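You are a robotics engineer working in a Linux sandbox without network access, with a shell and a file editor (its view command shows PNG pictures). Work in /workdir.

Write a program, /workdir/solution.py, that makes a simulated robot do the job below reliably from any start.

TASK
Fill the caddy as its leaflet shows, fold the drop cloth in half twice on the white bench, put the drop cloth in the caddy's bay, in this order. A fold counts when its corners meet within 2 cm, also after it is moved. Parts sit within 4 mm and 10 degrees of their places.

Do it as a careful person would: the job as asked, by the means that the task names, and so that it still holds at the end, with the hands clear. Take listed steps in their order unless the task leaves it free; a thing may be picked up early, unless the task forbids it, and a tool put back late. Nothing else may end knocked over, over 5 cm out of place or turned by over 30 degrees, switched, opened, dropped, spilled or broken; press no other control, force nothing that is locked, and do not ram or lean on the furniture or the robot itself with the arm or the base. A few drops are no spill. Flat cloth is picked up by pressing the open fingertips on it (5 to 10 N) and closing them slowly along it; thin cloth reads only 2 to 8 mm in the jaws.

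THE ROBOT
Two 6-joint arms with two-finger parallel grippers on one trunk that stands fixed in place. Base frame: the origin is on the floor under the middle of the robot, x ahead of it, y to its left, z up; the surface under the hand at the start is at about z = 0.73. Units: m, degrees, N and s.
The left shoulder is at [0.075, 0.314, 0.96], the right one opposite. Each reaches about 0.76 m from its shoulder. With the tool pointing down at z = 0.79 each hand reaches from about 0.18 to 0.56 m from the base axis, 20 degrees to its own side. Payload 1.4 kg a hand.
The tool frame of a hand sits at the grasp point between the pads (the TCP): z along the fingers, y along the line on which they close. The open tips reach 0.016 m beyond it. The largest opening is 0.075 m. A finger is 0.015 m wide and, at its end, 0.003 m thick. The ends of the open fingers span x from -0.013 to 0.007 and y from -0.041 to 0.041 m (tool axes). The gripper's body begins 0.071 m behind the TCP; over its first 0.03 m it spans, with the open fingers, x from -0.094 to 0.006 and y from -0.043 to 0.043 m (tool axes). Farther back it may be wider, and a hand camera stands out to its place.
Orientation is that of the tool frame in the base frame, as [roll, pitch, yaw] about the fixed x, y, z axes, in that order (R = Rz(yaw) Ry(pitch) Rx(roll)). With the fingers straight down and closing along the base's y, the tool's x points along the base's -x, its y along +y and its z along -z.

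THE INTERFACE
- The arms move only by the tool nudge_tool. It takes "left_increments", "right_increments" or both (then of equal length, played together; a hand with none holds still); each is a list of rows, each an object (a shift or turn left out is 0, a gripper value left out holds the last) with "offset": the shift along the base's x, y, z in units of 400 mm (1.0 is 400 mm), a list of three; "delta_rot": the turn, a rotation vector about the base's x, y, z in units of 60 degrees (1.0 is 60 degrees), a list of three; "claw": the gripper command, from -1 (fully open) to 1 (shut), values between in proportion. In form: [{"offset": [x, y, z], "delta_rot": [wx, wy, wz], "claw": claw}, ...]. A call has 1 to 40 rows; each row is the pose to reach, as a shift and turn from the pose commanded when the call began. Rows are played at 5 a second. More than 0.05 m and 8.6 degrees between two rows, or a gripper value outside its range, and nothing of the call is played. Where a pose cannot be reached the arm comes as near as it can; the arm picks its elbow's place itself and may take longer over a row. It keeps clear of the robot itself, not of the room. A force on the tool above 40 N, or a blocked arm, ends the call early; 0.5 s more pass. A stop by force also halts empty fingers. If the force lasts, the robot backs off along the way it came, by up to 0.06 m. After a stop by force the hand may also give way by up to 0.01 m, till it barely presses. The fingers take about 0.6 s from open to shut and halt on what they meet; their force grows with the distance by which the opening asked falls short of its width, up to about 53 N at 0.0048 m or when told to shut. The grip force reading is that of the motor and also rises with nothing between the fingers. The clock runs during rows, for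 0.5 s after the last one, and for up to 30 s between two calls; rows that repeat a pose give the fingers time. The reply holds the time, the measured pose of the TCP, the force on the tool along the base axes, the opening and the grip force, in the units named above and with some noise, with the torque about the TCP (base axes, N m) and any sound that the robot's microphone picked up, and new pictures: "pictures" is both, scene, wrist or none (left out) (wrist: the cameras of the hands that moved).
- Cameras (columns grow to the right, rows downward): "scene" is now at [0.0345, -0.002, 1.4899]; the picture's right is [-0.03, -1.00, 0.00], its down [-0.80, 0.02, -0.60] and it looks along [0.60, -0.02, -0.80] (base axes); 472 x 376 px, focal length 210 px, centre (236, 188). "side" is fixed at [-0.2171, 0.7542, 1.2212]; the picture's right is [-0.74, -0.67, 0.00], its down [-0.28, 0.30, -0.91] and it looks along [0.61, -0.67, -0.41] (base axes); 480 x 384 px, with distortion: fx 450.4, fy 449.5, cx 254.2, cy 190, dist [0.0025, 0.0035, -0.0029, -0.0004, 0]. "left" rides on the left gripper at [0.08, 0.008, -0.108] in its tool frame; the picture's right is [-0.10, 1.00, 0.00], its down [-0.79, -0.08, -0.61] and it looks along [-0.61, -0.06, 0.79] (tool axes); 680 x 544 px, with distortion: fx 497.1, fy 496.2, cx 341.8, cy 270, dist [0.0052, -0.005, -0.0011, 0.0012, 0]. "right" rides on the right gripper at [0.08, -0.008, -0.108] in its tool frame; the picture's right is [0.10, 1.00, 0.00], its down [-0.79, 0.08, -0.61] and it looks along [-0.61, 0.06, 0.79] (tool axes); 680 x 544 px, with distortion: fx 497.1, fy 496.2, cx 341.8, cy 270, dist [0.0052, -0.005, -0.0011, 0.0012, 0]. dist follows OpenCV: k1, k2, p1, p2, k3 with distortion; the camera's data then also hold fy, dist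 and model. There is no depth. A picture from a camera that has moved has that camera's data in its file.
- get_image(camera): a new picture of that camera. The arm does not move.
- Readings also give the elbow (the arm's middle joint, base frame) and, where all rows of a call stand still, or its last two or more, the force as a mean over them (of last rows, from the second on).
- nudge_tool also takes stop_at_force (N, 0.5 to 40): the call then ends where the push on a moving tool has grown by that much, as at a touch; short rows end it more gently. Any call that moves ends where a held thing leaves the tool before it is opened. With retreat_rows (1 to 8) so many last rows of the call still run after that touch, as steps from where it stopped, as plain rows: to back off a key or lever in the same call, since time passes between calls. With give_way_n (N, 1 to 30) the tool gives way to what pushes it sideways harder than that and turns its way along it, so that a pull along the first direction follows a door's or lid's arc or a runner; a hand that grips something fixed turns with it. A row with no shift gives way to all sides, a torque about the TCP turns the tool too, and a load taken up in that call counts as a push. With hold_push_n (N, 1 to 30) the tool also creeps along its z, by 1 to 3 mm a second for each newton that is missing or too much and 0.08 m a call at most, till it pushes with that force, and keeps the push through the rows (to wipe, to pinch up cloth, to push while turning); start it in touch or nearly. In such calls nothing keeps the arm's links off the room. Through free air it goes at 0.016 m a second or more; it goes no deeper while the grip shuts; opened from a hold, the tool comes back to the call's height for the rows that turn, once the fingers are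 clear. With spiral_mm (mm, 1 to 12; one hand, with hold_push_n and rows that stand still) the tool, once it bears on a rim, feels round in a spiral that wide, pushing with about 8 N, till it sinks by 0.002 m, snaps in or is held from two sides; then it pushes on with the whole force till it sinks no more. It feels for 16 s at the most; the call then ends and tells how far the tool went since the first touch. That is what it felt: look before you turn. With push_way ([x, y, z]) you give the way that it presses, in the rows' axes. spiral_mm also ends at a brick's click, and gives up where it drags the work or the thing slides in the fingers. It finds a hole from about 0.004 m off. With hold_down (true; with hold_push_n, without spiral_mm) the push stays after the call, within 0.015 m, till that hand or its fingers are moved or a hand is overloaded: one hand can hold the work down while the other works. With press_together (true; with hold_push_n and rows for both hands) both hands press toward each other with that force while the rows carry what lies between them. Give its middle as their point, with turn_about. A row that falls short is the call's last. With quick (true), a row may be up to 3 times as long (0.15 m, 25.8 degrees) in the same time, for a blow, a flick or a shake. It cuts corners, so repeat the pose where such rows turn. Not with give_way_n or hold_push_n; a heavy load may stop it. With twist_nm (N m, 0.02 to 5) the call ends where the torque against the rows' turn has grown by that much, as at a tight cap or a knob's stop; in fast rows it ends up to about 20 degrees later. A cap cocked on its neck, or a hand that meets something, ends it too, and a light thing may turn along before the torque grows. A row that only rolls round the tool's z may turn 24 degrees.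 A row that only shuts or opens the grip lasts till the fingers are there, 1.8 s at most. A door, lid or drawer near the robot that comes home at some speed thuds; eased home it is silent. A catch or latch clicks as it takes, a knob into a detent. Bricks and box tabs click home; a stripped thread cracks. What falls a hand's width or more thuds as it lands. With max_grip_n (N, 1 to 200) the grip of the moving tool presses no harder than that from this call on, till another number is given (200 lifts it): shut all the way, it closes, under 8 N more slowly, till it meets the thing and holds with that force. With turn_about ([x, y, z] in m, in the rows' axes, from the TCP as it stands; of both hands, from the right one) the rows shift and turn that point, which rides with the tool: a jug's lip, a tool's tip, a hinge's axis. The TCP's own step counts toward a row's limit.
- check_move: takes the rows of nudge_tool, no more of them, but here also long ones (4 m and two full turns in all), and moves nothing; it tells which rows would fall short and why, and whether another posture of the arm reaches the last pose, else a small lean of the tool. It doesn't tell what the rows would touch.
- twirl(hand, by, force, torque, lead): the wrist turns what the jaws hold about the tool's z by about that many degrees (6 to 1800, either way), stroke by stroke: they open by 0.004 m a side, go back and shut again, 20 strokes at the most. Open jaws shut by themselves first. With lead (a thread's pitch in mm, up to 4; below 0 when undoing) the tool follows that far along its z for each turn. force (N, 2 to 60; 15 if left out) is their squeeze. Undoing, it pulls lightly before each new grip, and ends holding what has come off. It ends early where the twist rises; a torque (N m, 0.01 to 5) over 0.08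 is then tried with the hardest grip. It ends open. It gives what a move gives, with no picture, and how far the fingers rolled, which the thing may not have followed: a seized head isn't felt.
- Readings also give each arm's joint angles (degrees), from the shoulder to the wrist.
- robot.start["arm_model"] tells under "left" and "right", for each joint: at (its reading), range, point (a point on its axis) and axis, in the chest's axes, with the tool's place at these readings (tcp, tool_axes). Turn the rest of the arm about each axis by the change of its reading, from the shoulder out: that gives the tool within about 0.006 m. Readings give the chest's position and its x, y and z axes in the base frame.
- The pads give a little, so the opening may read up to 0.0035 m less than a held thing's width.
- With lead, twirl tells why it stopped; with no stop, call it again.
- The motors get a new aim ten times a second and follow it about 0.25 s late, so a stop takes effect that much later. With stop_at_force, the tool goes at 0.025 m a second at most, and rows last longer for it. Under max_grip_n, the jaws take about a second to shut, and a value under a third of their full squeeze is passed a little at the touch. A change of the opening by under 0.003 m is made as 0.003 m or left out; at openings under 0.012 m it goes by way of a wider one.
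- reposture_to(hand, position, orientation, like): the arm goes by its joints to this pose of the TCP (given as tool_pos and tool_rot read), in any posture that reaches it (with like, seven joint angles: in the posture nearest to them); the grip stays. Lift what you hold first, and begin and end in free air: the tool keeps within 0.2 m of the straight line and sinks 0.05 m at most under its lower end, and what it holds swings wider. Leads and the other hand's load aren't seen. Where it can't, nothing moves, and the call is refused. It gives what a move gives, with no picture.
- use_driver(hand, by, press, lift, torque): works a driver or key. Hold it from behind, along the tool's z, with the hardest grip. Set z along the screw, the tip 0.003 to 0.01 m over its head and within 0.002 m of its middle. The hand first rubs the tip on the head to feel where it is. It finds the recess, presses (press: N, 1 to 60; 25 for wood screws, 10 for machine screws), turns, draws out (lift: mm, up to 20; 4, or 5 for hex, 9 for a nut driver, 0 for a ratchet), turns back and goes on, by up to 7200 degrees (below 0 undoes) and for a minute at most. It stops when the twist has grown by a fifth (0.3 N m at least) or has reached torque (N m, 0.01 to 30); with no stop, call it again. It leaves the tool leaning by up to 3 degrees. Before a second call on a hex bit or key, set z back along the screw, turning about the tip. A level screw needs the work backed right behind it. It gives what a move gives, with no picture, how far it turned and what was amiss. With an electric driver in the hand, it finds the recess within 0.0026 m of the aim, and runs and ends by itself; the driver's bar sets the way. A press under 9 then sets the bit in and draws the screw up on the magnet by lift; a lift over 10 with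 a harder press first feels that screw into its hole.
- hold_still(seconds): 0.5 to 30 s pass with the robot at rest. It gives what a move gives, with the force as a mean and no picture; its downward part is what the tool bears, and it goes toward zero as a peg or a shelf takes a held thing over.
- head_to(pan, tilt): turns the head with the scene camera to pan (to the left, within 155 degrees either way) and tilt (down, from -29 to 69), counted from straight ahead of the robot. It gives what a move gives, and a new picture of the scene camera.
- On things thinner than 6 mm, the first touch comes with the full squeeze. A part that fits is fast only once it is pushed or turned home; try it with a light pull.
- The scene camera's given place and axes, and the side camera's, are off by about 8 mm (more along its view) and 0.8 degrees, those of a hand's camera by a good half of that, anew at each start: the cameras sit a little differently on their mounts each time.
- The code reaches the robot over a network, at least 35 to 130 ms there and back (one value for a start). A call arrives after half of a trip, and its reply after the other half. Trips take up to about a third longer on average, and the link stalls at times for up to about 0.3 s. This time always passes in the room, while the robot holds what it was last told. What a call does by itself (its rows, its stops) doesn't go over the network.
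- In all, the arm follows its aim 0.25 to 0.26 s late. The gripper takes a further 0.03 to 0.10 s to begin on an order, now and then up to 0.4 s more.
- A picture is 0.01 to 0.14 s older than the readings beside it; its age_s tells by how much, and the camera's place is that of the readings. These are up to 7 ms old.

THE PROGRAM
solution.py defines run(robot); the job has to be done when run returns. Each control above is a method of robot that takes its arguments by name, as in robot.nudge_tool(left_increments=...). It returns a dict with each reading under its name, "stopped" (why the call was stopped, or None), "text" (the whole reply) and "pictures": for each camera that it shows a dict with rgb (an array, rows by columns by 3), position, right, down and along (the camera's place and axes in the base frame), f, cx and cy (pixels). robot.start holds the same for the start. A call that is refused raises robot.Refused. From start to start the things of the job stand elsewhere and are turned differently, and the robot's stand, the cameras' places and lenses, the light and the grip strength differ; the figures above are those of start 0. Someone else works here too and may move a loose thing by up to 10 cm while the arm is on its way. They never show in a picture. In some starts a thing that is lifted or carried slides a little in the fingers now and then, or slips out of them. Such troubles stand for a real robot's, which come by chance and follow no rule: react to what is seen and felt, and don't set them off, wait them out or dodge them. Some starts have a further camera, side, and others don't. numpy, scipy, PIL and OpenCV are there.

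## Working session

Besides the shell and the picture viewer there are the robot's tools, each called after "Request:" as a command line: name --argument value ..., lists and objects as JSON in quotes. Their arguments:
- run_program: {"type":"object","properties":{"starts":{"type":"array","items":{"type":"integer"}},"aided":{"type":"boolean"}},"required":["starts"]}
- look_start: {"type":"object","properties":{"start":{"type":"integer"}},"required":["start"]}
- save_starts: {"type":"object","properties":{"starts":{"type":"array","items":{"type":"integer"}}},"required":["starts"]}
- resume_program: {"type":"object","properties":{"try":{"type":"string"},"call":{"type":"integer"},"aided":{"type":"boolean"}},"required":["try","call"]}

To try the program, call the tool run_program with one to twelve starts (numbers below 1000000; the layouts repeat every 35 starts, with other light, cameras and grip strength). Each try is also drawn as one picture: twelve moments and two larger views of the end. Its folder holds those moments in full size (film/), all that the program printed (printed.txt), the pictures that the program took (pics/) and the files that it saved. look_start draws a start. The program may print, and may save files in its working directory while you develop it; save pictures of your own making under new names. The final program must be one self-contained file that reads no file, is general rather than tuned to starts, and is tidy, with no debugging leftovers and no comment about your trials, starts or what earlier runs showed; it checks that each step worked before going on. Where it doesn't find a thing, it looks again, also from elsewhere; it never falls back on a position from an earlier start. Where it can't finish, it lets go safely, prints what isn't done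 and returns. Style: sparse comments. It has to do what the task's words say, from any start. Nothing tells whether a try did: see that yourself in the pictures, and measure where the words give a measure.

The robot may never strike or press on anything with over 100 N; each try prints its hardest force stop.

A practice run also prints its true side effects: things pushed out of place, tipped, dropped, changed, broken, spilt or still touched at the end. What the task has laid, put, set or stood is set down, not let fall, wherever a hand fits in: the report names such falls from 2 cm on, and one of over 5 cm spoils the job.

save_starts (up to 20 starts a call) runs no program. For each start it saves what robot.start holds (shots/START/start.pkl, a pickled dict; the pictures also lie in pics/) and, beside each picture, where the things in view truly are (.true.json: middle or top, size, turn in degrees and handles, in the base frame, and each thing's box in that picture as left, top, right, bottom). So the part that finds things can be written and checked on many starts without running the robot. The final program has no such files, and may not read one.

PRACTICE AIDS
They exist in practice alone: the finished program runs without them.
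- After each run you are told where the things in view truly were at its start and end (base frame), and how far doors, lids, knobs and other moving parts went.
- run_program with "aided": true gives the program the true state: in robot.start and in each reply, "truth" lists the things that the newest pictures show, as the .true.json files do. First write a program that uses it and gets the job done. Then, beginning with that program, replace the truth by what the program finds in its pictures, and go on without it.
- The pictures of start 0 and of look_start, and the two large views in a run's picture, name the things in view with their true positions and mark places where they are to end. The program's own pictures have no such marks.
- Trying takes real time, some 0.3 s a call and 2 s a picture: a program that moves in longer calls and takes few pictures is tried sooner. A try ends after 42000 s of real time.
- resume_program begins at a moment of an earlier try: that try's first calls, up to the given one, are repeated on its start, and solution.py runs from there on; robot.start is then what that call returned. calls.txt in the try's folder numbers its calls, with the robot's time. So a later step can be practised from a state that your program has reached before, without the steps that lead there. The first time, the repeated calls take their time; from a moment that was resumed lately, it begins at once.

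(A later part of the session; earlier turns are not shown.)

Request:
run_program --starts '[1,2,7,10,13,18,22,3,24,26,29,20]' --aided true

```text
start 1: the program ran to its end; ended at 154 s after 80 calls; force stops 0; side effects: none; picture: runs/045_start1/film.png
truly, at the start (base frame, m): paint caddy middle [0.388, -0.405, 0.748], turned -81.0 degrees; red paint pot middle [0.282, 0.275, 0.764], turned -7.0 degrees; yellow paint pot middle [0.55, 0.272, 0.745], turned 87.0 degrees; green paint pot middle [0.23, 0.196, 0.764], turned 110.0 degrees; blue paint pot middle [0.359, 0.35, 0.752], turned -53.0 degrees; black paint pot middle [0.302, 0.342, 0.752], turned 129.0 degrees; stencil brush middle [0.475, 0.298, 0.791], turned -90.0 degrees; stencil brush middle [0.475, 0.246, 0.791], turned -90.0 degrees; stencil brush middle [0.475, 0.194, 0.791], turned -90.0 degrees; drop cloth middle [0.395, -0.02, 0.731], its own corners [[0.195, 0.127, 0.731], [0.197, -0.168, 0.731], [0.593, -0.166, 0.731], [0.593, 0.125, 0.731]], 99% lying open; white bench top [0.495, -0.27, 0.73], turned -90.0 degrees; caddy's bay top [0.442, -0.397, 0.736], turned -81.0 degrees; brown project board middle [0.37, 0.245, 0.745], turned -90.0 degrees; paint caddy leaflet middle [0.714, -0.039, 0.863], turned -90.0 degrees
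truly, at the end (base frame, m): paint caddy middle [0.388, -0.405, 0.748], turned -81.0 degrees; red paint pot middle [0.282, 0.275, 0.764], turned -7.0 degrees; yellow paint pot middle [0.55, 0.272, 0.745], turned 87.0 degrees; green paint pot middle [0.23, 0.196, 0.764], turned 110.0 degrees; blue paint pot middle [0.359, 0.35, 0.752], turned -53.0 degrees; black paint pot middle [0.302, 0.342, 0.752], turned 129.0 degrees; stencil brush middle [0.475, 0.298, 0.791], turned -90.0 degrees; stencil brush middle [0.475, 0.246, 0.791], turned -90.0 degrees; stencil brush middle [0.475, 0.194, 0.791], turned -90.0 degrees; drop cloth middle [0.371, -0.082, 0.732], its own corners [[0.433, 0.084, 0.733], [0.195, -0.094, 0.734], [0.197, -0.095, 0.732], [0.437, 0.08, 0.731]], 52% lying open; caddy's bay top [0.442, -0.397, 0.736], turned -81.0 degrees; brown project board middle [0.37, 0.245, 0.745], turned -90.0 degrees; paint caddy leaflet middle [0.714, -0.039, 0.863], turned -90.0 degrees; tile collage leaflet middle [0.564, 0.03, 0.508], turned -90.0 degrees
ERR

start 2: the program ran to its end; ended at 190 s after 105 calls; force stops 0; side effects: none; picture: runs/045_start2/film.png
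truly, at the start (base frame, m): paint caddy middle [0.532, -0.352, 0.748], turned -73.0 degrees; red paint pot middle [0.638, 0.333, 0.745], turned 95.0 degrees; yellow paint pot middle [0.51, 0.31, 0.764], turned 71.0 degrees; green paint pot middle [0.354, 0.388, 0.745], turned 7.0 degrees; blue paint pot middle [0.295, 0.261, 0.752], turned -104.0 degrees; white paint pot middle [0.542, 0.205, 0.752], turned -159.0 degrees; black paint pot middle [0.552, 0.422, 0.752], turned 22.0 degrees; stencil brush middle [0.557, 0.351, 0.791], turned -84.0 degrees; stencil brush middle [0.563, 0.3, 0.791], turned -84.0 degrees; stencil brush middle [0.568, 0.248, 0.791], turned -84.0 degrees; drop cloth middle [0.445, 0.03, 0.731], its own corners [[0.245, 0.177, 0.731], [0.247, -0.118, 0.731], [0.643, -0.116, 0.731], [0.643, 0.175, 0.731]], 99% lying open; white bench top [0.545, -0.22, 0.73], turned -90.0 degrees; caddy's bay top [0.585, -0.336, 0.736], turned -73.0 degrees; brown project board middle [0.459, 0.288, 0.745], turned -84.0 degrees
truly, at the end (base frame, m): paint caddy middle [0.532, -0.352, 0.748], turned -73.0 degrees; red paint pot middle [0.638, 0.333, 0.745], turned 95.0 degrees; yellow paint pot middle [0.51, 0.31, 0.764], turned 71.0 degrees; green paint pot middle [0.354, 0.388, 0.745], turned 7.0 degrees; blue paint pot middle [0.295, 0.261, 0.752], turned -104.0 degrees; white paint pot middle [0.542, 0.205, 0.752], turned -159.0 degrees; black paint pot middle [0.552, 0.422, 0.752], turned 22.0 degrees; stencil brush middle [0.557, 0.351, 0.791], turned -84.0 degrees; stencil brush middle [0.563, 0.3, 0.791], turned -84.0 degrees; stencil brush middle [0.568, 0.248, 0.791], turned -84.0 degrees; drop cloth middle [0.389, -0.062, 0.732], its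 own corners [[0.449, 0.105, 0.733], [0.214, -0.077, 0.734], [0.215, -0.077, 0.732], [0.453, 0.101, 0.731]], 52% lying open; white bench top [0.545, -0.22, 0.73], turned -90.0 degrees; caddy's bay top [0.585, -0.336, 0.736], turned -73.0 degrees
ERR

start 7: the program ran to its end; ended at 162 s after 79 calls; force stops 0; side effects: none; picture: runs/045_start7/film.png
truly, at the start (base frame, m): paint caddy middle [0.419, -0.316, 0.748], turned -94.0 degrees; red paint pot middle [0.333, 0.286, 0.764], turned 71.0 degrees; yellow paint pot middle [0.566, 0.276, 0.752], turned 147.0 degrees; green paint pot middle [0.38, 0.372, 0.752], turned 52.0 degrees; blue paint pot middle [0.483, 0.399, 0.752], turned -45.0 degrees; white paint pot middle [0.235, 0.415, 0.752], turned -143.0 degrees; black paint pot middle [0.268, 0.224, 0.764], turned -127.0 degrees; stencil brush middle [0.469, 0.334, 0.791], turned -85.0 degrees; stencil brush middle [0.474, 0.283, 0.791], turned -85.0 degrees; stencil brush middle [0.479, 0.231, 0.791], turned -85.0 degrees; drop cloth middle [0.431, 0.046, 0.732], its own corners [[0.24, 0.199, 0.75], [0.226, -0.092, 0.731], [0.623, -0.109, 0.731], [0.635, 0.181, 0.731]], 100% lying open; white bench top [0.545, -0.22, 0.73], turned -90.0 degrees; caddy's bay top [0.474, -0.319, 0.736], turned -94.0 degrees; brown project board middle [0.369, 0.273, 0.745], turned -85.0 degrees
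truly, at the end (base frame, m): paint caddy middle [0.419, -0.316, 0.748], turned -94.0 degrees; red paint pot middle [0.333, 0.286, 0.764], turned 71.0 degrees; yellow paint pot middle [0.566, 0.276, 0.752], turned 147.0 degrees; green paint pot middle [0.38, 0.372, 0.752], turned 52.0 degrees; blue paint pot middle [0.483, 0.399, 0.752], turned -45.0 degrees; white paint pot middle [0.235, 0.415, 0.752], turned -143.0 degrees; black paint pot middle [0.268, 0.224, 0.764], turned -127.0 degrees; stencil brush middle [0.469, 0.334, 0.791], turned -85.0 degrees; stencil brush middle [0.474, 0.283, 0.791], turned -85.0 degrees; stencil brush middle [0.479, 0.231, 0.791], turned -85.0 degrees; drop cloth middle [0.331, -0.042, 0.732], its own corners [[0.361, 0.133, 0.733], [0.161, -0.084, 0.728], [0.163, -0.089, 0.726], [0.363, 0.13, 0.731]], 51% lying open; white bench top [0.545, -0.22, 0.73], turned -90.0 degrees; caddy's bay top [0.474, -0.319, 0.736], turned -94.0 degrees
ERR

start 10: the program ran to its end; ended at 177 s after 95 calls; force stops 0; side effects: none; picture: runs/045_start10/film.png
truly, at the start (base frame, m): paint caddy middle [0.422, -0.251, 0.748], turned -87.0 degrees; red paint pot middle [0.428, 0.433, 0.752], turned -69.0 degrees; yellow paint pot middle [0.332, 0.404, 0.752], turned 116.0 degrees; green paint pot middle [0.455, 0.204, 0.764], turned -52.0 degrees; blue paint pot middle [0.587, 0.3, 0.752], turned 168.0 degrees; white paint pot middle [0.597, 0.213, 0.745], turned 92.0 degrees; black paint pot middle [0.214, 0.221, 0.745], turned -87.0 degrees; stencil brush middle [0.509, 0.325, 0.791], turned -90.0 degrees; stencil brush middle [0.509, 0.273, 0.791], turned -90.0 degrees; stencil brush middle [0.51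, 0.221, 0.791], turned -90.0 degrees; drop cloth middle [0.456, 0.039, 0.731], its own corners [[0.262, 0.194, 0.732], [0.252, -0.101, 0.731], [0.648, -0.114, 0.731], [0.661, 0.171, 0.734]], 100% lying open; caddy's bay top [0.477, -0.248, 0.736], turned -87.0 degrees; brown project board middle [0.404, 0.273, 0.745], turned -90.0 degrees
truly, at the end (base frame, m): paint caddy middle [0.422, -0.251, 0.748], turned -87.0 degrees; red paint pot middle [0.428, 0.433, 0.752], turned -69.0 degrees; yellow paint pot middle [0.332, 0.404, 0.752], turned 116.0 degrees; green paint pot middle [0.455, 0.204, 0.764], turned -52.0 degrees; blue paint pot middle [0.587, 0.3, 0.752], turned 168.0 degrees; white paint pot middle [0.597, 0.213, 0.745], turned 92.0 degrees; black paint pot middle [0.214, 0.221, 0.745], turned -87.0 degrees; stencil brush middle [0.509, 0.325, 0.791], turned -90.0 degrees; stencil brush middle [0.509, 0.273, 0.791], turned -90.0 degrees; stencil brush middle [0.51, 0.221, 0.791], turned -90.0 degrees; drop cloth middle [0.384, -0.005, 0.733], its own corners [[0.457, 0.152, 0.733], [0.242, -0.036, 0.733], [0.239, -0.035, 0.731], [0.459, 0.147, 0.731]], 47% lying open; white bench top [0.545, -0.22, 0.73], turned -90.0 degrees; caddy's bay top [0.477, -0.248, 0.736], turned -87.0 degrees
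ERR

start 13: the program ran to its end; ended at 201 s after 113 calls; force stops 0; side effects: none; picture: runs/045_start13/film.png
truly, at the start (base frame, m): paint caddy middle [0.467, -0.285, 0.748], turned -172.0 degrees; red paint pot middle [0.314, 0.478, 0.752], turned 119.0 degrees; yellow paint pot middle [0.387, 0.371, 0.764], turned -169.0 degrees; green paint pot middle [0.574, 0.453, 0.752], turned -55.0 degrees; blue paint pot middle [0.566, 0.374, 0.752], turned -176.0 degrees; white paint pot middle [0.475, 0.53, 0.752], turned -91.0 degrees; black paint pot middle [0.427, 0.317, 0.764], turned -116.0 degrees; stencil brush middle [0.486, 0.424, 0.791], turned -94.0 degrees; stencil brush middle [0.483, 0.372, 0.791], turned -94.0 degrees; stencil brush middle [0.479, 0.32, 0.791], turned -94.0 degrees; drop cloth middle [0.445, 0.13, 0.731], its own corners [[0.245, 0.277, 0.731], [0.247, -0.018, 0.731], [0.643, -0.016, 0.731], [0.643, 0.275, 0.731]], 99% lying open; white bench top [0.545, -0.12, 0.73], turned -90.0 degrees; caddy's bay top [0.474, -0.34, 0.736], turned -172.0 degrees; brown project board middle [0.378, 0.38, 0.745], turned -94.0 degrees
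truly, at the end (base frame, m): paint caddy middle [0.467, -0.285, 0.748], turned -172.0 degrees; red paint pot middle [0.314, 0.478, 0.752], turned 119.0 degrees; yellow paint pot middle [0.387, 0.371, 0.764], turned -169.0 degrees; green paint pot middle [0.574, 0.453, 0.752], turned -55.0 degrees; blue paint pot middle [0.566, 0.374, 0.752], turned -176.0 degrees; white paint pot middle [0.475, 0.53, 0.752], turned -91.0 degrees; black paint pot middle [0.427, 0.317, 0.764], turned -116.0 degrees; stencil brush middle [0.486, 0.424, 0.791], turned -94.0 degrees; stencil brush middle [0.483, 0.372, 0.791], turned -94.0 degrees; stencil brush middle [0.479, 0.32, 0.791], turned -94.0 degrees; drop cloth middle [0.36, 0.065, 0.731], its own corners [[0.387, 0.241, 0.733], [0.192, 0.018, 0.733], [0.191, 0.015, 0.732], [0.389, 0.237, 0.731]], 52% lying open; white bench top [0.545, -0.12, 0.73], turned -90.0 degrees; caddy's bay top [0.474, -0.34, 0.736], turned -172.0 degrees; brown project board middle [0.378, 0.38, 0.745], turned -94.0 degrees
ERR

start 18: the program ran to its end; ended at 340 s after 166 calls; force stops 0; side effects: drop cloth is still touched; picture: runs/045_start18/film.png
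truly, at the start (base frame, m): paint caddy middle [0.55, -0.425, 0.748], turned 172.0 degrees; red paint pot middle [0.39, 0.203, 0.752], turned -174.0 degrees; yellow paint pot middle [0.358, 0.411, 0.745], turned -4.0 degrees; green paint pot middle [0.613, 0.23, 0.752], turned 85.0 degrees; blue paint pot middle [0.571, 0.407, 0.752], turned -103.0 degrees; white paint pot middle [0.479, 0.429, 0.752], turned -103.0 degrees; black paint pot middle [0.508, 0.265, 0.764], turned 114.0 degrees; stencil brush middle [0.55, 0.352, 0.791], turned -90.0 degrees; stencil brush middle [0.55, 0.3, 0.791], turned -90.0 degrees; stencil brush middle [0.55, 0.248, 0.791], turned -90.0 degrees; drop cloth middle [0.495, 0.03, 0.731], its own corners [[0.295, 0.177, 0.731], [0.297, -0.118, 0.731], [0.693, -0.116, 0.731], [0.693, 0.175, 0.731]], 99% lying open; white bench top [0.595, -0.22, 0.73], turned -90.0 degrees; caddy's bay top [0.542, -0.479, 0.736], turned 172.0 degrees; brown project board middle [0.445, 0.3, 0.745], turned -90.0 degrees
truly, at the end (base frame, m): paint caddy middle [0.55, -0.425, 0.748], turned 172.0 degrees; red paint pot middle [0.39, 0.203, 0.752], turned -174.0 degrees; yellow paint pot middle [0.358, 0.411, 0.745], turned -4.0 degrees; green paint pot middle [0.613, 0.23, 0.752], turned 85.0 degrees; blue paint pot middle [0.571, 0.407, 0.752], turned -103.0 degrees; white paint pot middle [0.479, 0.429, 0.752], turned -103.0 degrees; black paint pot middle [0.508, 0.265, 0.764], turned 114.0 degrees; stencil brush middle [0.55, 0.352, 0.791], turned -90.0 degrees; stencil brush middle [0.55, 0.3, 0.791], turned -90.0 degrees; stencil brush middle [0.55, 0.248, 0.791], turned -90.0 degrees; drop cloth middle [0.457, 0.079, 0.736], its own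 corners [[0.361, 0.021, 0.731], [0.337, 0.047, 0.731], [0.361, 0.014, 0.738], [0.368, 0.016, 0.732]], 26% lying open; white bench top [0.595, -0.22, 0.73], turned -90.0 degrees; caddy's bay top [0.542, -0.479, 0.736], turned 172.0 degrees; brown project board middle [0.445, 0.3, 0.745], turned -90.0 degrees; paint caddy leaflet middle [0.808, -0.02, 0.863], turned -88.0 degrees
ERR

start 22: the program ran to its end; ended at 279 s after 145 calls; force stops 0; side effects: kit board is still touched; drop cloth is still touched; picture: runs/045_start22/film.png
truly, at the start (base frame, m): paint caddy middle [0.505, -0.507, 0.748], turned -102.0 degrees; red paint pot middle [0.481, 0.182, 0.764], turned 123.0 degrees; yellow paint pot middle [0.469, 0.3, 0.752], turned -127.0 degrees; green paint pot middle [0.633, 0.238, 0.745], turned -88.0 degrees; blue paint pot middle [0.642, 0.15, 0.752], turned 161.0 degrees; white paint pot middle [0.276, 0.261, 0.752], turned -101.0 degrees; black paint pot middle [0.312, 0.33, 0.752], turned 168.0 degrees; stencil brush middle [0.559, 0.259, 0.791], turned -88.0 degrees; stencil brush middle [0.561, 0.208, 0.791], turned -88.0 degrees; stencil brush middle [0.564, 0.156, 0.791], turned -88.0 degrees; drop cloth middle [0.482, -0.062, 0.731], its own corners [[0.282, 0.084, 0.731], [0.284, -0.211, 0.731], [0.681, -0.207, 0.731], [0.679, 0.083, 0.731]], 100% lying open; caddy's bay top [0.559, -0.519, 0.736], turned -102.0 degrees; brown project board middle [0.456, 0.203, 0.745], turned -88.0 degrees
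truly, at the end (base frame, m): paint caddy middle [0.505, -0.507, 0.748], turned -102.0 degrees; red paint pot middle [0.481, 0.182, 0.764], turned 123.0 degrees; yellow paint pot middle [0.469, 0.3, 0.752], turned -127.0 degrees; green paint pot middle [0.633, 0.238, 0.745], turned -88.0 degrees; blue paint pot middle [0.642, 0.15, 0.752], turned 161.0 degrees; white paint pot middle [0.276, 0.261, 0.752], turned -101.0 degrees; black paint pot middle [0.312, 0.33, 0.752], turned 168.0 degrees; stencil brush middle [0.559, 0.26, 0.791], turned -88.0 degrees; stencil brush middle [0.561, 0.208, 0.791], turned -88.0 degrees; stencil brush middle [0.564, 0.156, 0.791], turned -88.0 degrees; drop cloth middle [0.453, 0.033, 0.734], its own corners [[0.359, 0.048, 0.731], [0.333, -0.048, 0.734], [0.334, -0.049, 0.733], [0.361, 0.037, 0.732]], 33% lying open; white bench top [0.595, -0.32, 0.73], turned -90.0 degrees; caddy's bay top [0.559, -0.519, 0.736], turned -102.0 degrees; brown project board middle [0.457, 0.203, 0.745], turned -88.0 degrees; paint caddy leaflet middle [0.82, -0.009, 0.863], turned -93.0 degrees; tile collage leaflet middle [0.664, -0.02, 0.508], turned -90.0 degrees
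ERR

start 3: the program ran to its end; ended at 217 s after 133 calls; force stops 0; side effects: drop cloth is still touched; picture: runs/045_start3/film.png
truly, at the start (base frame, m): paint caddy middle [0.483, -0.323, 0.748], turned 82.0 degrees; red paint pot middle [0.518, 0.361, 0.752], turned 51.0 degrees; yellow paint pot middle [0.646, 0.196, 0.752], turned -145.0 degrees; green paint pot middle [0.62, 0.272, 0.752], turned 55.0 degrees; blue paint pot middle [0.488, 0.179, 0.764], turned -91.0 degrees; white paint pot middle [0.393, 0.356, 0.745], turned 176.0 degrees; black paint pot middle [0.305, 0.362, 0.752], turned -56.0 degrees; stencil brush middle [0.543, 0.273, 0.791], turned -94.0 degrees; stencil brush middle [0.539, 0.221, 0.791], turned -94.0 degrees; stencil brush middle [0.535, 0.169, 0.791], turned -94.0 degrees; drop cloth middle [0.495, -0.02, 0.731], its own corners [[0.295, 0.127, 0.731], [0.297, -0.168, 0.731], [0.693, -0.166, 0.731], [0.693, 0.125, 0.731]], 99% lying open; white bench top [0.595, -0.27, 0.73], turned -90.0 degrees; caddy's bay top [0.428, -0.316, 0.736], turned 82.0 degrees; brown project board middle [0.434, 0.229, 0.745], turned -94.0 degrees
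truly, at the end (base frame, m): paint caddy middle [0.483, -0.323, 0.748], turned 82.0 degrees; red paint pot middle [0.518, 0.361, 0.752], turned 51.0 degrees; yellow paint pot middle [0.646, 0.196, 0.752], turned -145.0 degrees; green paint pot middle [0.62, 0.272, 0.752], turned 55.0 degrees; blue paint pot middle [0.488, 0.179, 0.764], turned -91.0 degrees; white paint pot middle [0.393, 0.356, 0.745], turned 176.0 degrees; black paint pot middle [0.305, 0.362, 0.752], turned -56.0 degrees; stencil brush middle [0.543, 0.273, 0.791], turned -94.0 degrees; stencil brush middle [0.539, 0.221, 0.791], turned -94.0 degrees; stencil brush middle [0.535, 0.169, 0.791], turned -94.0 degrees; drop cloth middle [0.413, -0.026, 0.734], its own corners [[0.47, 0.107, 0.731], [0.264, 0.035, 0.733], [0.257, 0.018, 0.732], [0.484, 0.093, 0.731]], 45% lying open; brown project board middle [0.434, 0.229, 0.745], turned -94.0 degrees; paint caddy leaflet middle [0.819, 0.039, 0.863], turned -90.0 degrees; tile collage leaflet middle [0.664, 0.03, 0.508], turned -90.0 degrees
ERR

start 24: the program ran to its end; ended at 542 s after 273 calls; force stops 0; side effects: drop cloth is still touched; picture: runs/045_start24/film.png
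truly, at the start (base frame, m): paint caddy middle [0.499, -0.419, 0.748], turned 123.0 degrees; red paint pot middle [0.573, 0.295, 0.752], turned 172.0 degrees; yellow paint pot middle [0.44, 0.328, 0.752], turned -67.0 degrees; green paint pot middle [0.318, 0.273, 0.764], turned 160.0 degrees; blue paint pot middle [0.446, 0.233, 0.764], turned 22.0 degrees; white paint pot middle [0.638, 0.258, 0.752], turned -14.0 degrees; black paint pot middle [0.264, 0.284, 0.752], turned 41.0 degrees; stencil brush middle [0.55, 0.252, 0.791], turned -90.0 degrees; stencil brush middle [0.55, 0.2, 0.791], turned -90.0 degrees; stencil brush middle [0.55, 0.148, 0.791], turned -90.0 degrees; drop cloth middle [0.486, -0.047, 0.731], its own corners [[0.291, 0.106, 0.731], [0.283, -0.189, 0.731], [0.68, -0.199, 0.731], [0.688, 0.091, 0.731]], 100% lying open; caddy's bay top [0.453, -0.449, 0.736], turned 123.0 degrees; brown project board middle [0.445, 0.2, 0.745], turned -90.0 degrees
truly, at the end (base frame, m): paint caddy middle [0.499, -0.419, 0.748], turned 123.0 degrees; red paint pot middle [0.573, 0.295, 0.752], turned 172.0 degrees; yellow paint pot middle [0.44, 0.328, 0.752], turned -67.0 degrees; green paint pot middle [0.318, 0.273, 0.764], turned 160.0 degrees; blue paint pot middle [0.446, 0.233, 0.764], turned 22.0 degrees; white paint pot middle [0.638, 0.258, 0.752], turned -14.0 degrees; black paint pot middle [0.264, 0.284, 0.752], turned 41.0 degrees; stencil brush middle [0.55, 0.252, 0.791], turned -90.0 degrees; stencil brush middle [0.55, 0.2, 0.791], turned -90.0 degrees; stencil brush middle [0.55, 0.148, 0.791], turned -90.0 degrees; drop cloth middle [0.461, 0.019, 0.736], its own corners [[0.352, -0.022, 0.731], [0.344, -0.013, 0.74], [0.373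, -0.056, 0.731], [0.353, -0.017, 0.732]], 26% lying open; white bench top [0.595, -0.32, 0.73], turned -90.0 degrees; caddy's bay top [0.453, -0.449, 0.736], turned 123.0 degrees; brown project board middle [0.445, 0.2, 0.745], turned -90.0 degrees; paint caddy leaflet middle [0.829, -0.075, 0.863], turned -90.0 degrees; tile collage leaflet middle [0.664, -0.02, 0.508], turned -90.0 degrees
ERR

start 26: the program ran to its end; ended at 175 s after 101 calls; force stops 0; side effects: drop cloth is still touched; picture: runs/045_start26/film.png
truly, at the start (base frame, m): paint caddy middle [0.451, -0.436, 0.748], turned -160.0 degrees; red paint pot middle [0.4, 0.251, 0.764], turned -58.0 degrees; yellow paint pot middle [0.297, 0.414, 0.745], turned -180.0 degrees; green paint pot middle [0.228, 0.314, 0.752], turned 100.0 degrees; blue paint pot middle [0.413, 0.335, 0.764], turned 170.0 degrees; white paint pot middle [0.381, 0.421, 0.752], turned -139.0 degrees; black paint pot middle [0.587, 0.373, 0.752], turned 23.0 degrees; stencil brush middle [0.5, 0.352, 0.791], turned -90.0 degrees; stencil brush middle [0.5, 0.3, 0.791], turned -90.0 degrees; stencil brush middle [0.5, 0.248, 0.791], turned -90.0 degrees; drop cloth middle [0.409, 0.039, 0.731], its own corners [[0.197, 0.168, 0.731], [0.225, -0.126, 0.731], [0.619, -0.089, 0.731], [0.593, 0.2, 0.731]], 100% lying open; white bench top [0.545, -0.22, 0.73], turned -90.0 degrees; caddy's bay top [0.469, -0.488, 0.736], turned -160.0 degrees; brown project board middle [0.395, 0.3, 0.745], turned -90.0 degrees
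truly, at the end (base frame, m): paint caddy middle [0.451, -0.436, 0.748], turned -160.0 degrees; red paint pot middle [0.4, 0.251, 0.764], turned -58.0 degrees; yellow paint pot middle [0.297, 0.414, 0.745], turned -180.0 degrees; green paint pot middle [0.228, 0.314, 0.752], turned 100.0 degrees; blue paint pot middle [0.413, 0.335, 0.764], turned 170.0 degrees; white paint pot middle [0.381, 0.421, 0.752], turned -139.0 degrees; black paint pot middle [0.587, 0.373, 0.752], turned 23.0 degrees; stencil brush middle [0.5, 0.352, 0.791], turned -90.0 degrees; stencil brush middle [0.5, 0.3, 0.791], turned -90.0 degrees; stencil brush middle [0.5, 0.248, 0.791], turned -90.0 degrees; drop cloth middle [0.331, -0.025, 0.731], its own corners [[0.379, 0.146, 0.733], [0.159, -0.049, 0.725], [0.161, -0.052, 0.723], [0.382, 0.143, 0.731]], 52% lying open; white bench top [0.545, -0.22, 0.73], turned -90.0 degrees; caddy's bay top [0.469, -0.488, 0.736], turned -160.0 degrees; brown project board middle [0.395, 0.3, 0.745], turned -90.0 degrees
ERR

start 29: the program ran to its end; ended at 174 s after 102 calls; force stops 0; side effects: none; picture: runs/045_start29/film.png
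truly, at the start (base frame, m): paint caddy middle [0.452, -0.326, 0.748], turned 73.0 degrees; red paint pot middle [0.594, 0.185, 0.753], turned 142.0 degrees; yellow paint pot middle [0.474, 0.199, 0.764], turned 166.0 degrees; green paint pot middle [0.329, 0.261, 0.764], turned -13.0 degrees; blue paint pot middle [0.277, 0.262, 0.752], turned -37.0 degrees; white paint pot middle [0.278, 0.349, 0.752], turned -161.0 degrees; black paint pot middle [0.389, 0.37, 0.752], turned -83.0 degrees; stencil brush middle [0.548, 0.314, 0.791], turned -95.0 degrees; stencil brush middle [0.543, 0.262, 0.791], turned -95.0 degrees; stencil brush middle [0.538, 0.211, 0.791], turned -95.0 degrees; drop cloth middle [0.445, 0.03, 0.731], its own corners [[0.245, 0.177, 0.731], [0.247, -0.118, 0.731], [0.643, -0.116, 0.731], [0.643, 0.175, 0.731]], 99% lying open; white bench top [0.545, -0.22, 0.73], turned -90.0 degrees; caddy's bay top [0.399, -0.31, 0.736], turned 73.0 degrees; brown project board middle [0.439, 0.272, 0.745], turned -95.0 degrees
truly, at the end (base frame, m): paint caddy middle [0.456, -0.329, 0.748], turned 73.0 degrees; red paint pot middle [0.591, 0.185, 0.752], turned 136.0 degrees; yellow paint pot middle [0.474, 0.199, 0.764], turned 166.0 degrees; green paint pot middle [0.329, 0.261, 0.764], turned -13.0 degrees; blue paint pot middle [0.277, 0.262, 0.752], turned -37.0 degrees; white paint pot middle [0.278, 0.349, 0.752], turned -161.0 degrees; black paint pot middle [0.389, 0.37, 0.752], turned -83.0 degrees; stencil brush middle [0.548, 0.314, 0.791], turned -95.0 degrees; stencil brush middle [0.543, 0.262, 0.791], turned -95.0 degrees; stencil brush middle [0.538, 0.211, 0.791], turned -95.0 degrees; drop cloth middle [0.349, -0.026,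 0.732], its own corners [[0.356, 0.145, 0.733], [0.185, -0.092, 0.733], [0.186, -0.095, 0.732], [0.356, 0.141, 0.731]], 50% lying open; white bench top [0.545, -0.22, 0.73], turned -90.0 degrees; caddy's bay top [0.403, -0.313, 0.736], turned 73.0 degrees
ERR

start 20: the program ran to its end; ended at 111 s after 41 calls; force stops 0; side effects: kit pot0 on the floor; picture: runs/045_start20/film.png
truly, at the start (base frame, m): paint caddy middle [0.449, -0.339, 0.748], turned 150.0 degrees; red paint pot middle [0.435, 0.165, 0.746], turned 178.0 degrees; yellow paint pot middle [0.376, 0.223, 0.764], turned 106.0 degrees; green paint pot middle [0.355, 0.403, 0.745], turned -175.0 degrees; blue paint pot middle [0.247, 0.381, 0.745], turned 6.0 degrees; white paint pot middle [0.554, 0.328, 0.752], turned -17.0 degrees; black paint pot middle [0.528, 0.425, 0.752], turned 20.0 degrees; stencil brush middle [0.493, 0.35, 0.791], turned -85.0 degrees; stencil brush middle [0.498, 0.299, 0.791], turned -85.0 degrees; stencil brush middle [0.503, 0.247, 0.791], turned -85.0 degrees; drop cloth middle [0.445, 0.03, 0.731], its own corners [[0.246, 0.178, 0.731], [0.247, -0.118, 0.731], [0.643, -0.116, 0.731], [0.642, 0.175, 0.731]], 99% lying open; white bench top [0.545, -0.22, 0.73], turned -90.0 degrees; caddy's bay top [0.421, -0.386, 0.736], turned 150.0 degrees; brown project board middle [0.393, 0.289, 0.745], turned -85.0 degrees
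truly, at the end (base frame, m): paint caddy middle [0.449, -0.339, 0.748], turned 150.0 degrees; red paint pot middle [0.43, 1.474, 0.015], turned -17.0 degrees; yellow paint pot middle [0.376, 0.223, 0.764], turned 106.0 degrees; green paint pot middle [0.355, 0.403, 0.745], turned -175.0 degrees; blue paint pot middle [0.247, 0.381, 0.745], turned 6.0 degrees; white paint pot middle [0.554, 0.328, 0.752], turned -17.0 degrees; black paint pot middle [0.528, 0.425, 0.752], turned 20.0 degrees; stencil brush middle [0.493, 0.35, 0.791], turned -85.0 degrees; stencil brush middle [0.498, 0.299, 0.791], turned -85.0 degrees; stencil brush middle [0.503, 0.247, 0.791], turned -85.0 degrees; drop cloth middle [0.273, -0.07, 0.744], its own corners [[0.238, 0.102, 0.731], [0.223, -0.092, 0.733], [0.181, -0.118, 0.726], [0.376, -0.125, 0.731]], 32% lying open; white bench top [0.545, -0.22, 0.73], turned -90.0 degrees; caddy's bay top [0.421, -0.386, 0.736], turned 150.0 degrees; brown project board middle [0.393, 0.289, 0.745], turned -85.0 degrees
ERR
```

```bash
cd /workdir; for n in 1 2 7 10 13 18 22 3 24 26 29 20; do echo "== $n"; grep -E "located Half| led |drawn|pinched|Trouble|Blocked|skip|sidle -|sidle 0.00|^real" runs/045_start$n/log.txt | grep -v "raise" | tail -n +2 | cut -c1-160; done
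```

```text
== 1
   >> 45 t92 located Half [ 0.3179  0.0035 -0.9488] share 0.90 [[2.7,0.6],[6.0,-2.8],[7.4,-2.6],[7.7,0.7]] xo,e [3.2,0.2]
   >> 59 t119 led w [3.2,43.2] moved [[-11,-19],[-10,18],[-9,19],[-11,-17]]
   >> 64 t125 led w [45.4,46.1] moved [[8,15],[11,-17],[11,-16],[9,14]]
   >> drawn [[-1.0, 7.0, -0.0], [1.0, -13.0, -1.0]] None
   >> 76 t152 led w [31.7,32.3] moved [[0,2],[0,-3],[0,-3],[0,1]]
<run_path>.Blocked: the right hand was stopped on its way
real 616 sim 154
== 2
   >> 58 t98 located Half [ 0.3551  0.0349 -0.9919] share 0.88 [[5.5,2.9],[7.8,-0.3],[10.6,0.3],[10.5,3.2]] xo,e [3.9,0.5]
   >> 82 t144 led w [2.5,43.4] moved [[-13,-22],[-11,22],[-9,15],[-10,-16]]
   >> 87 t150 led w [45.9,46.5] moved [[10,16],[7,-4],[5,-3],[10,15]]
   >> drawn [[1.0, 16.0, 0.0], [-1.0, -11.0, -1.0]] None
   >> 101 t178 led w [31.9,32.5] moved [[-11,-20],[12,-43],[10,-38],[-12,-24]]
<run_path>.Blocked: the right hand was stopped on its way
real 840 sim 190
== 7
   >> 38 t83 located Half [ 0.305   0.0685 -0.8299] share 0.94 [[0.5,3.1],[1.8,0.1],[5.4,-1.8],[4.1,2.6]] xo,e [3.6,-1.2]
   >> 53 t115 led w [5.1,43.2] moved [[-8,-17],[-10,19],[-10,18],[-9,-16]]
   >> 61 t122 led w [22.1,43.2] moved [[-4,-2],[-3,-2],[-3,-2],[-4,-2]]
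   >> drawn [[-1.0, 20.0, 1.0], [1.0, -21.0, -1.0]] None
   >> 75 t150 led w [32.0,32.3] moved [[0,0],[6,-35],[7,-34],[0,-1]]
<run_path>.Blocked: the right hand was stopped on its way
real 721 sim 162
== 10
   >> 51 t100 located Half [ 0.3572  0.0929 -1.2287] share 0.89 [[0.8,2.5],[6.0,-1.5],[7.9,-2.2],[7.4,0.1]] xo,e [4.2,-1.5]
   >> 69 t129 led w [4.6,43.3] moved [[-9,-17],[-11,21],[-10,20],[-9,-15]]
   >> 77 t136 led w [22.0,43.3] moved [[-3,-2],[-4,4],[-4,4],[-3,-3]]
   >> drawn [[1.0, 31.0, 2.0], [2.0, -23.0, 0.0]] None
   >> 91 t164 led w [31.9,32.3] moved [[-1,-5],[18,-47],[18,-47],[-2,-6]]
<run_path>.Blocked: the right hand was stopped on its way
real 774 sim 177
== 13
   >> 69 t115 located Half [ 0.3237  0.1762 -0.8301] share 0.97 [[1.8,2.3],[4.1,-0.5],[4.1,-0.5],[6.7,3.2]] xo,e [2.5,0.5]
   >> 90 t150 led w [2.5,42.5] moved [[-10,-19],[-12,21],[-11,18],[-11,-16]]
   >> 95 t160 led w [46.0,45.5] moved [[11,16],[6,-12],[7,-12],[11,15]]
   >> drawn [[-0.0, 13.0, 1.0], [-2.0, -6.0, -1.0]] None
   >> 109 t188 led w [32.0,32.5] moved [[-7,-24],[6,-34],[5,-34],[-9,-28]]
<run_path>.Blocked: the right hand was stopped on its way
real 897 sim 201
== 18
   >> 45 t83 located Half [ 0.3746  0.0342 -0.9562] share 0.87 [[3.4,1.5],[7.6,-1.7],[11.5,0.4],[13.7,4.0]] xo,e [7.1,2.3]
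   >> 70 t120 led w [2.1,43.2] moved [[-10,-15],[-10,22],[-1,6],[-3,-4]]
   >> 75 t126 led w [46.2,46.2] moved [[5,7],[2,-4],[3,-5],[3,3]]
   >> drawn [[-2.0, 24.0, 0.0], [-3.0, -13.0, -2.0]] None
   >> 90 t163 led w [32.1,32.1] moved [[1,17],[0,-6],[1,-1],[0,2]]
   >> 95 t181 located Half [ 0.3763  0.0408 -0.9607] share 0.78 [[4.1,5.8],[4.2,5.3],[19.5,-4.3],[18.1,-0.4]] xo,e [14.6,-7.9]
   >> 124 t224 led w [3.6,43.2] moved [[-9,-20],[-15,33],[-13,21],[-8,-14]]
   >> 129 t235 pinched w [3.3,4.2] moved [[11,2],[7,-2],[8,1],[11,1]]
<run_path>.Trouble: enough
real 1709 sim 340
== 22
   >> 43 t87 located Half [ 0.3782  0.0093 -1.0275] share 0.88 [[3.4,2.5],[5.1,-0.8],[7.4,1.3],[8.5,5.3]] xo,e [3.7,2.4]
   >> 64 t127 led w [4.7,43.0] moved [[-15,-27],[-9,22],[-8,15],[-12,-28]]
   >> 72 t134 led w [22.1,43.0] moved [[-4,6],[-3,-5],[-3,-4],[-4,6]]
   >> drawn [[-4.0, 64.0, -0.0], [7.0, -89.0, -1.0]] None
   >> 86 t161 led w [32.2,32.0] moved [[-17,-83],[37,-71],[37,-63],[-18,-81]]
   >> 90 t170 located Half [ 0.322   0.0002 -0.8902] share 0.44 [[2.6,-48.4],[29.3,-9.3],[33.6,-3.8],[10.1,-45.4]] xo,e [5.9,4.3]
   >> 103 t194 led w [3.4,43.0] moved [[-4,-13],[-16,11],[-17,7],[-5,-14]]
   >> 108 t200 pinched w [3.4,3.2] moved [[6,1],[6,-11],[6,-12],[5,1]]
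<run_path>.Trouble: enough
real 1409 sim 278
== 3
   >> 66 t120 located Half [ 0.395   0.0685 -1.3186] share 0.91 [[2.1,1.7],[4.4,0.6],[11.0,2.0],[12.6,6.1]] xo,e [8.5,2.9]
   >> 107 t180 led w [2.3,43.2] moved [[-12,-19],[-10,18],[-6,9],[-8,-20]]
   >> 115 t188 led w [22.4,43.2] moved [[-2,1],[-3,2],[1,-2],[1,3]]
   >> drawn [[-1.0, 17.0, 1.0], [-1.0, -9.0, -0.0]] None
   >> 129 t214 led w [32.2,32.0] moved [[5,-10],[1,-5],[0,-5],[6,-12]]
<run_path>.Blocked: the right hand was stopped on its way
real 958 sim 217
== 24
   >> 55 t100 located Half [ 0.3974  0.0016 -1.1039] share 0.93 [[2.8,1.3],[5.0,-0.4],[7.3,1.8],[12.6,5.2]] xo,e [6.1,3.1]
   >> 73 t132 led w [2.4,43.2] moved [[-12,-16],[-10,18],[-3,6],[-4,-6]]
   >> 78 t142 led w [45.6,46.6] moved [[9,10],[6,-10],[7,-9],[2,0]]
   >> drawn [[-2.0, 20.0, 1.0], [2.0, -10.0, -1.0]] None
   >> 93 t179 led w [31.7,32.4] moved [[1,13],[0,-2],[0,-1],[-1,3]]
   >> 98 t197 located Half [ 0.3984  0.0058 -1.1026] share 0.84 [[5.0,4.7],[4.6,3.0],[13.9,-5.1],[13.5,-0.7]] xo,e [8.9,-6.8]
   >> 131 t242 led w [2.2,42.7] moved [[-10,-19],[-12,39],[-11,19],[-10,-13]]
   >> 136 t248 led w [46.1,45.6] moved [[4,7],[6,-17],[8,-14],[1,0]]
   >> drawn [[-1.0, 28.0, 0.0], [2.0, -14.0, -1.0]] None
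   >> 151 t284 led w [32.2,31.7] moved [[2,21],[-1,-10],[1,-5],[-1,12]]
   >> 156 t302 located Half [ 0.4016  0.012  -1.1043] share 0.68 [[4.9,9.0],[2.3,8.7],[16.1,-10.6],[7.9,-7.1]] xo,e [8.4,-17.7]
   >> 180 t347 led w [2.4,42.7] moved [[-15,-30],[-11,29],[-4,6],[-3,-4]]
   >> 185 t353 led w [45.6,45.6] moved [[5,9],[4,-12],[6,-8],[-1,-2]]
   >> drawn [[-1.0, 26.0, 1.0], [1.0, -19.0, -1.0]] None
   >> 199 t380 led w [31.7,31.4] moved [[2,19],[1,-18],[1,-5],[0,-1]]
   >> 204 t398 located Half [ 0.3991  0.0193 -1.0985] share 0.68 [[4.5,5.7],[2.9,6.3],[26.3,-18.1],[11.8,-14.9]] xo,e [15.4,-22.5]
   >> 231 t436 led w [3.8,42.5] moved [[-11,-21],[-9,32],[-9,19],[-10,-17]]
   >> 236 t441 pinched w [3.6,2.9] moved [[12,2],[8,-2],[11,1],[10,2]]
<run_path>.Trouble: enough
real 2377 sim 542
== 26
   >> 58 t100 located Half [ 0.3149  0.0864 -0.9344] share 0.88 [[4.1,1.2],[5.6,-2.2],[8.4,-1.8],[7.7,1.0]] xo,e [3.2,0.1]
   >> 78 t132 led w [4.6,42.6] moved [[-9,-17],[-10,19],[-10,17],[-8,-16]]
   >> 83 t138 led w [46.4,45.6] moved [[10,16],[7,-11],[7,-12],[9,16]]
   >> drawn [[-0.0, 11.0, 1.0], [2.0, -11.0, -1.0]] None
   >> 97 t167 led w [32.3,31.6] moved [[-10,-52],[17,-55],[17,-54],[-10,-51]]
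<run_path>.Blocked: the right hand was stopped on its way
real 733 sim 175
== 29
   >> 52 t90 located Half [ 0.3599  0.0745 -0.8574] share 0.92 [[2.5,0.8],[5.2,-1.8],[6.6,-1.6],[5.9,3.2]] xo,e [2.4,1.3]
   >> 76 t127 led w [3.0,43.2] moved [[-9,-16],[-12,22],[-11,18],[-9,-16]]
   >> 84 t135 led w [22.1,43.2] moved [[-7,-4],[-3,-2],[-3,-2],[-7,-4]]
   >> drawn [[-3.0, 30.0, 1.0], [-2.0, -16.0, -2.0]] None
   >> 98 t162 led w [32.0,32.3] moved [[-5,-20],[13,-56],[12,-55],[-5,-25]]
<run_path>.Blocked: the right hand was stopped on its way
real 851 sim 174
== 20
   >> 39 t106 located Half [ 0.2612  0.0566 -1.0597] share 0.15 [[-51.0,-149.1],[111.3,38.0],[113.7,-11.3],[214.4,-138.6]] xo,e [133.9,-19.4]
   >> 40 t108 located Half [ 0.2506 -0.0121 -0.623 ] share 0.21 [[-78.5,-65.4],[23.3,63.2],[4.5,17.5],[166.5,-168.1]] xo,e [113.1,-74.2]
   >> 41 t111 located Half [ 0.2608  0.0565 -1.0544] share 0.18 [[-50.9,-148.5],[110.9,37.8],[113.0,-11.5],[214.6,-139.3]] xo,e [133.8,-20.1]
<run_path>.Trouble: the cloth does not lie as it should
real 460 sim 111
```

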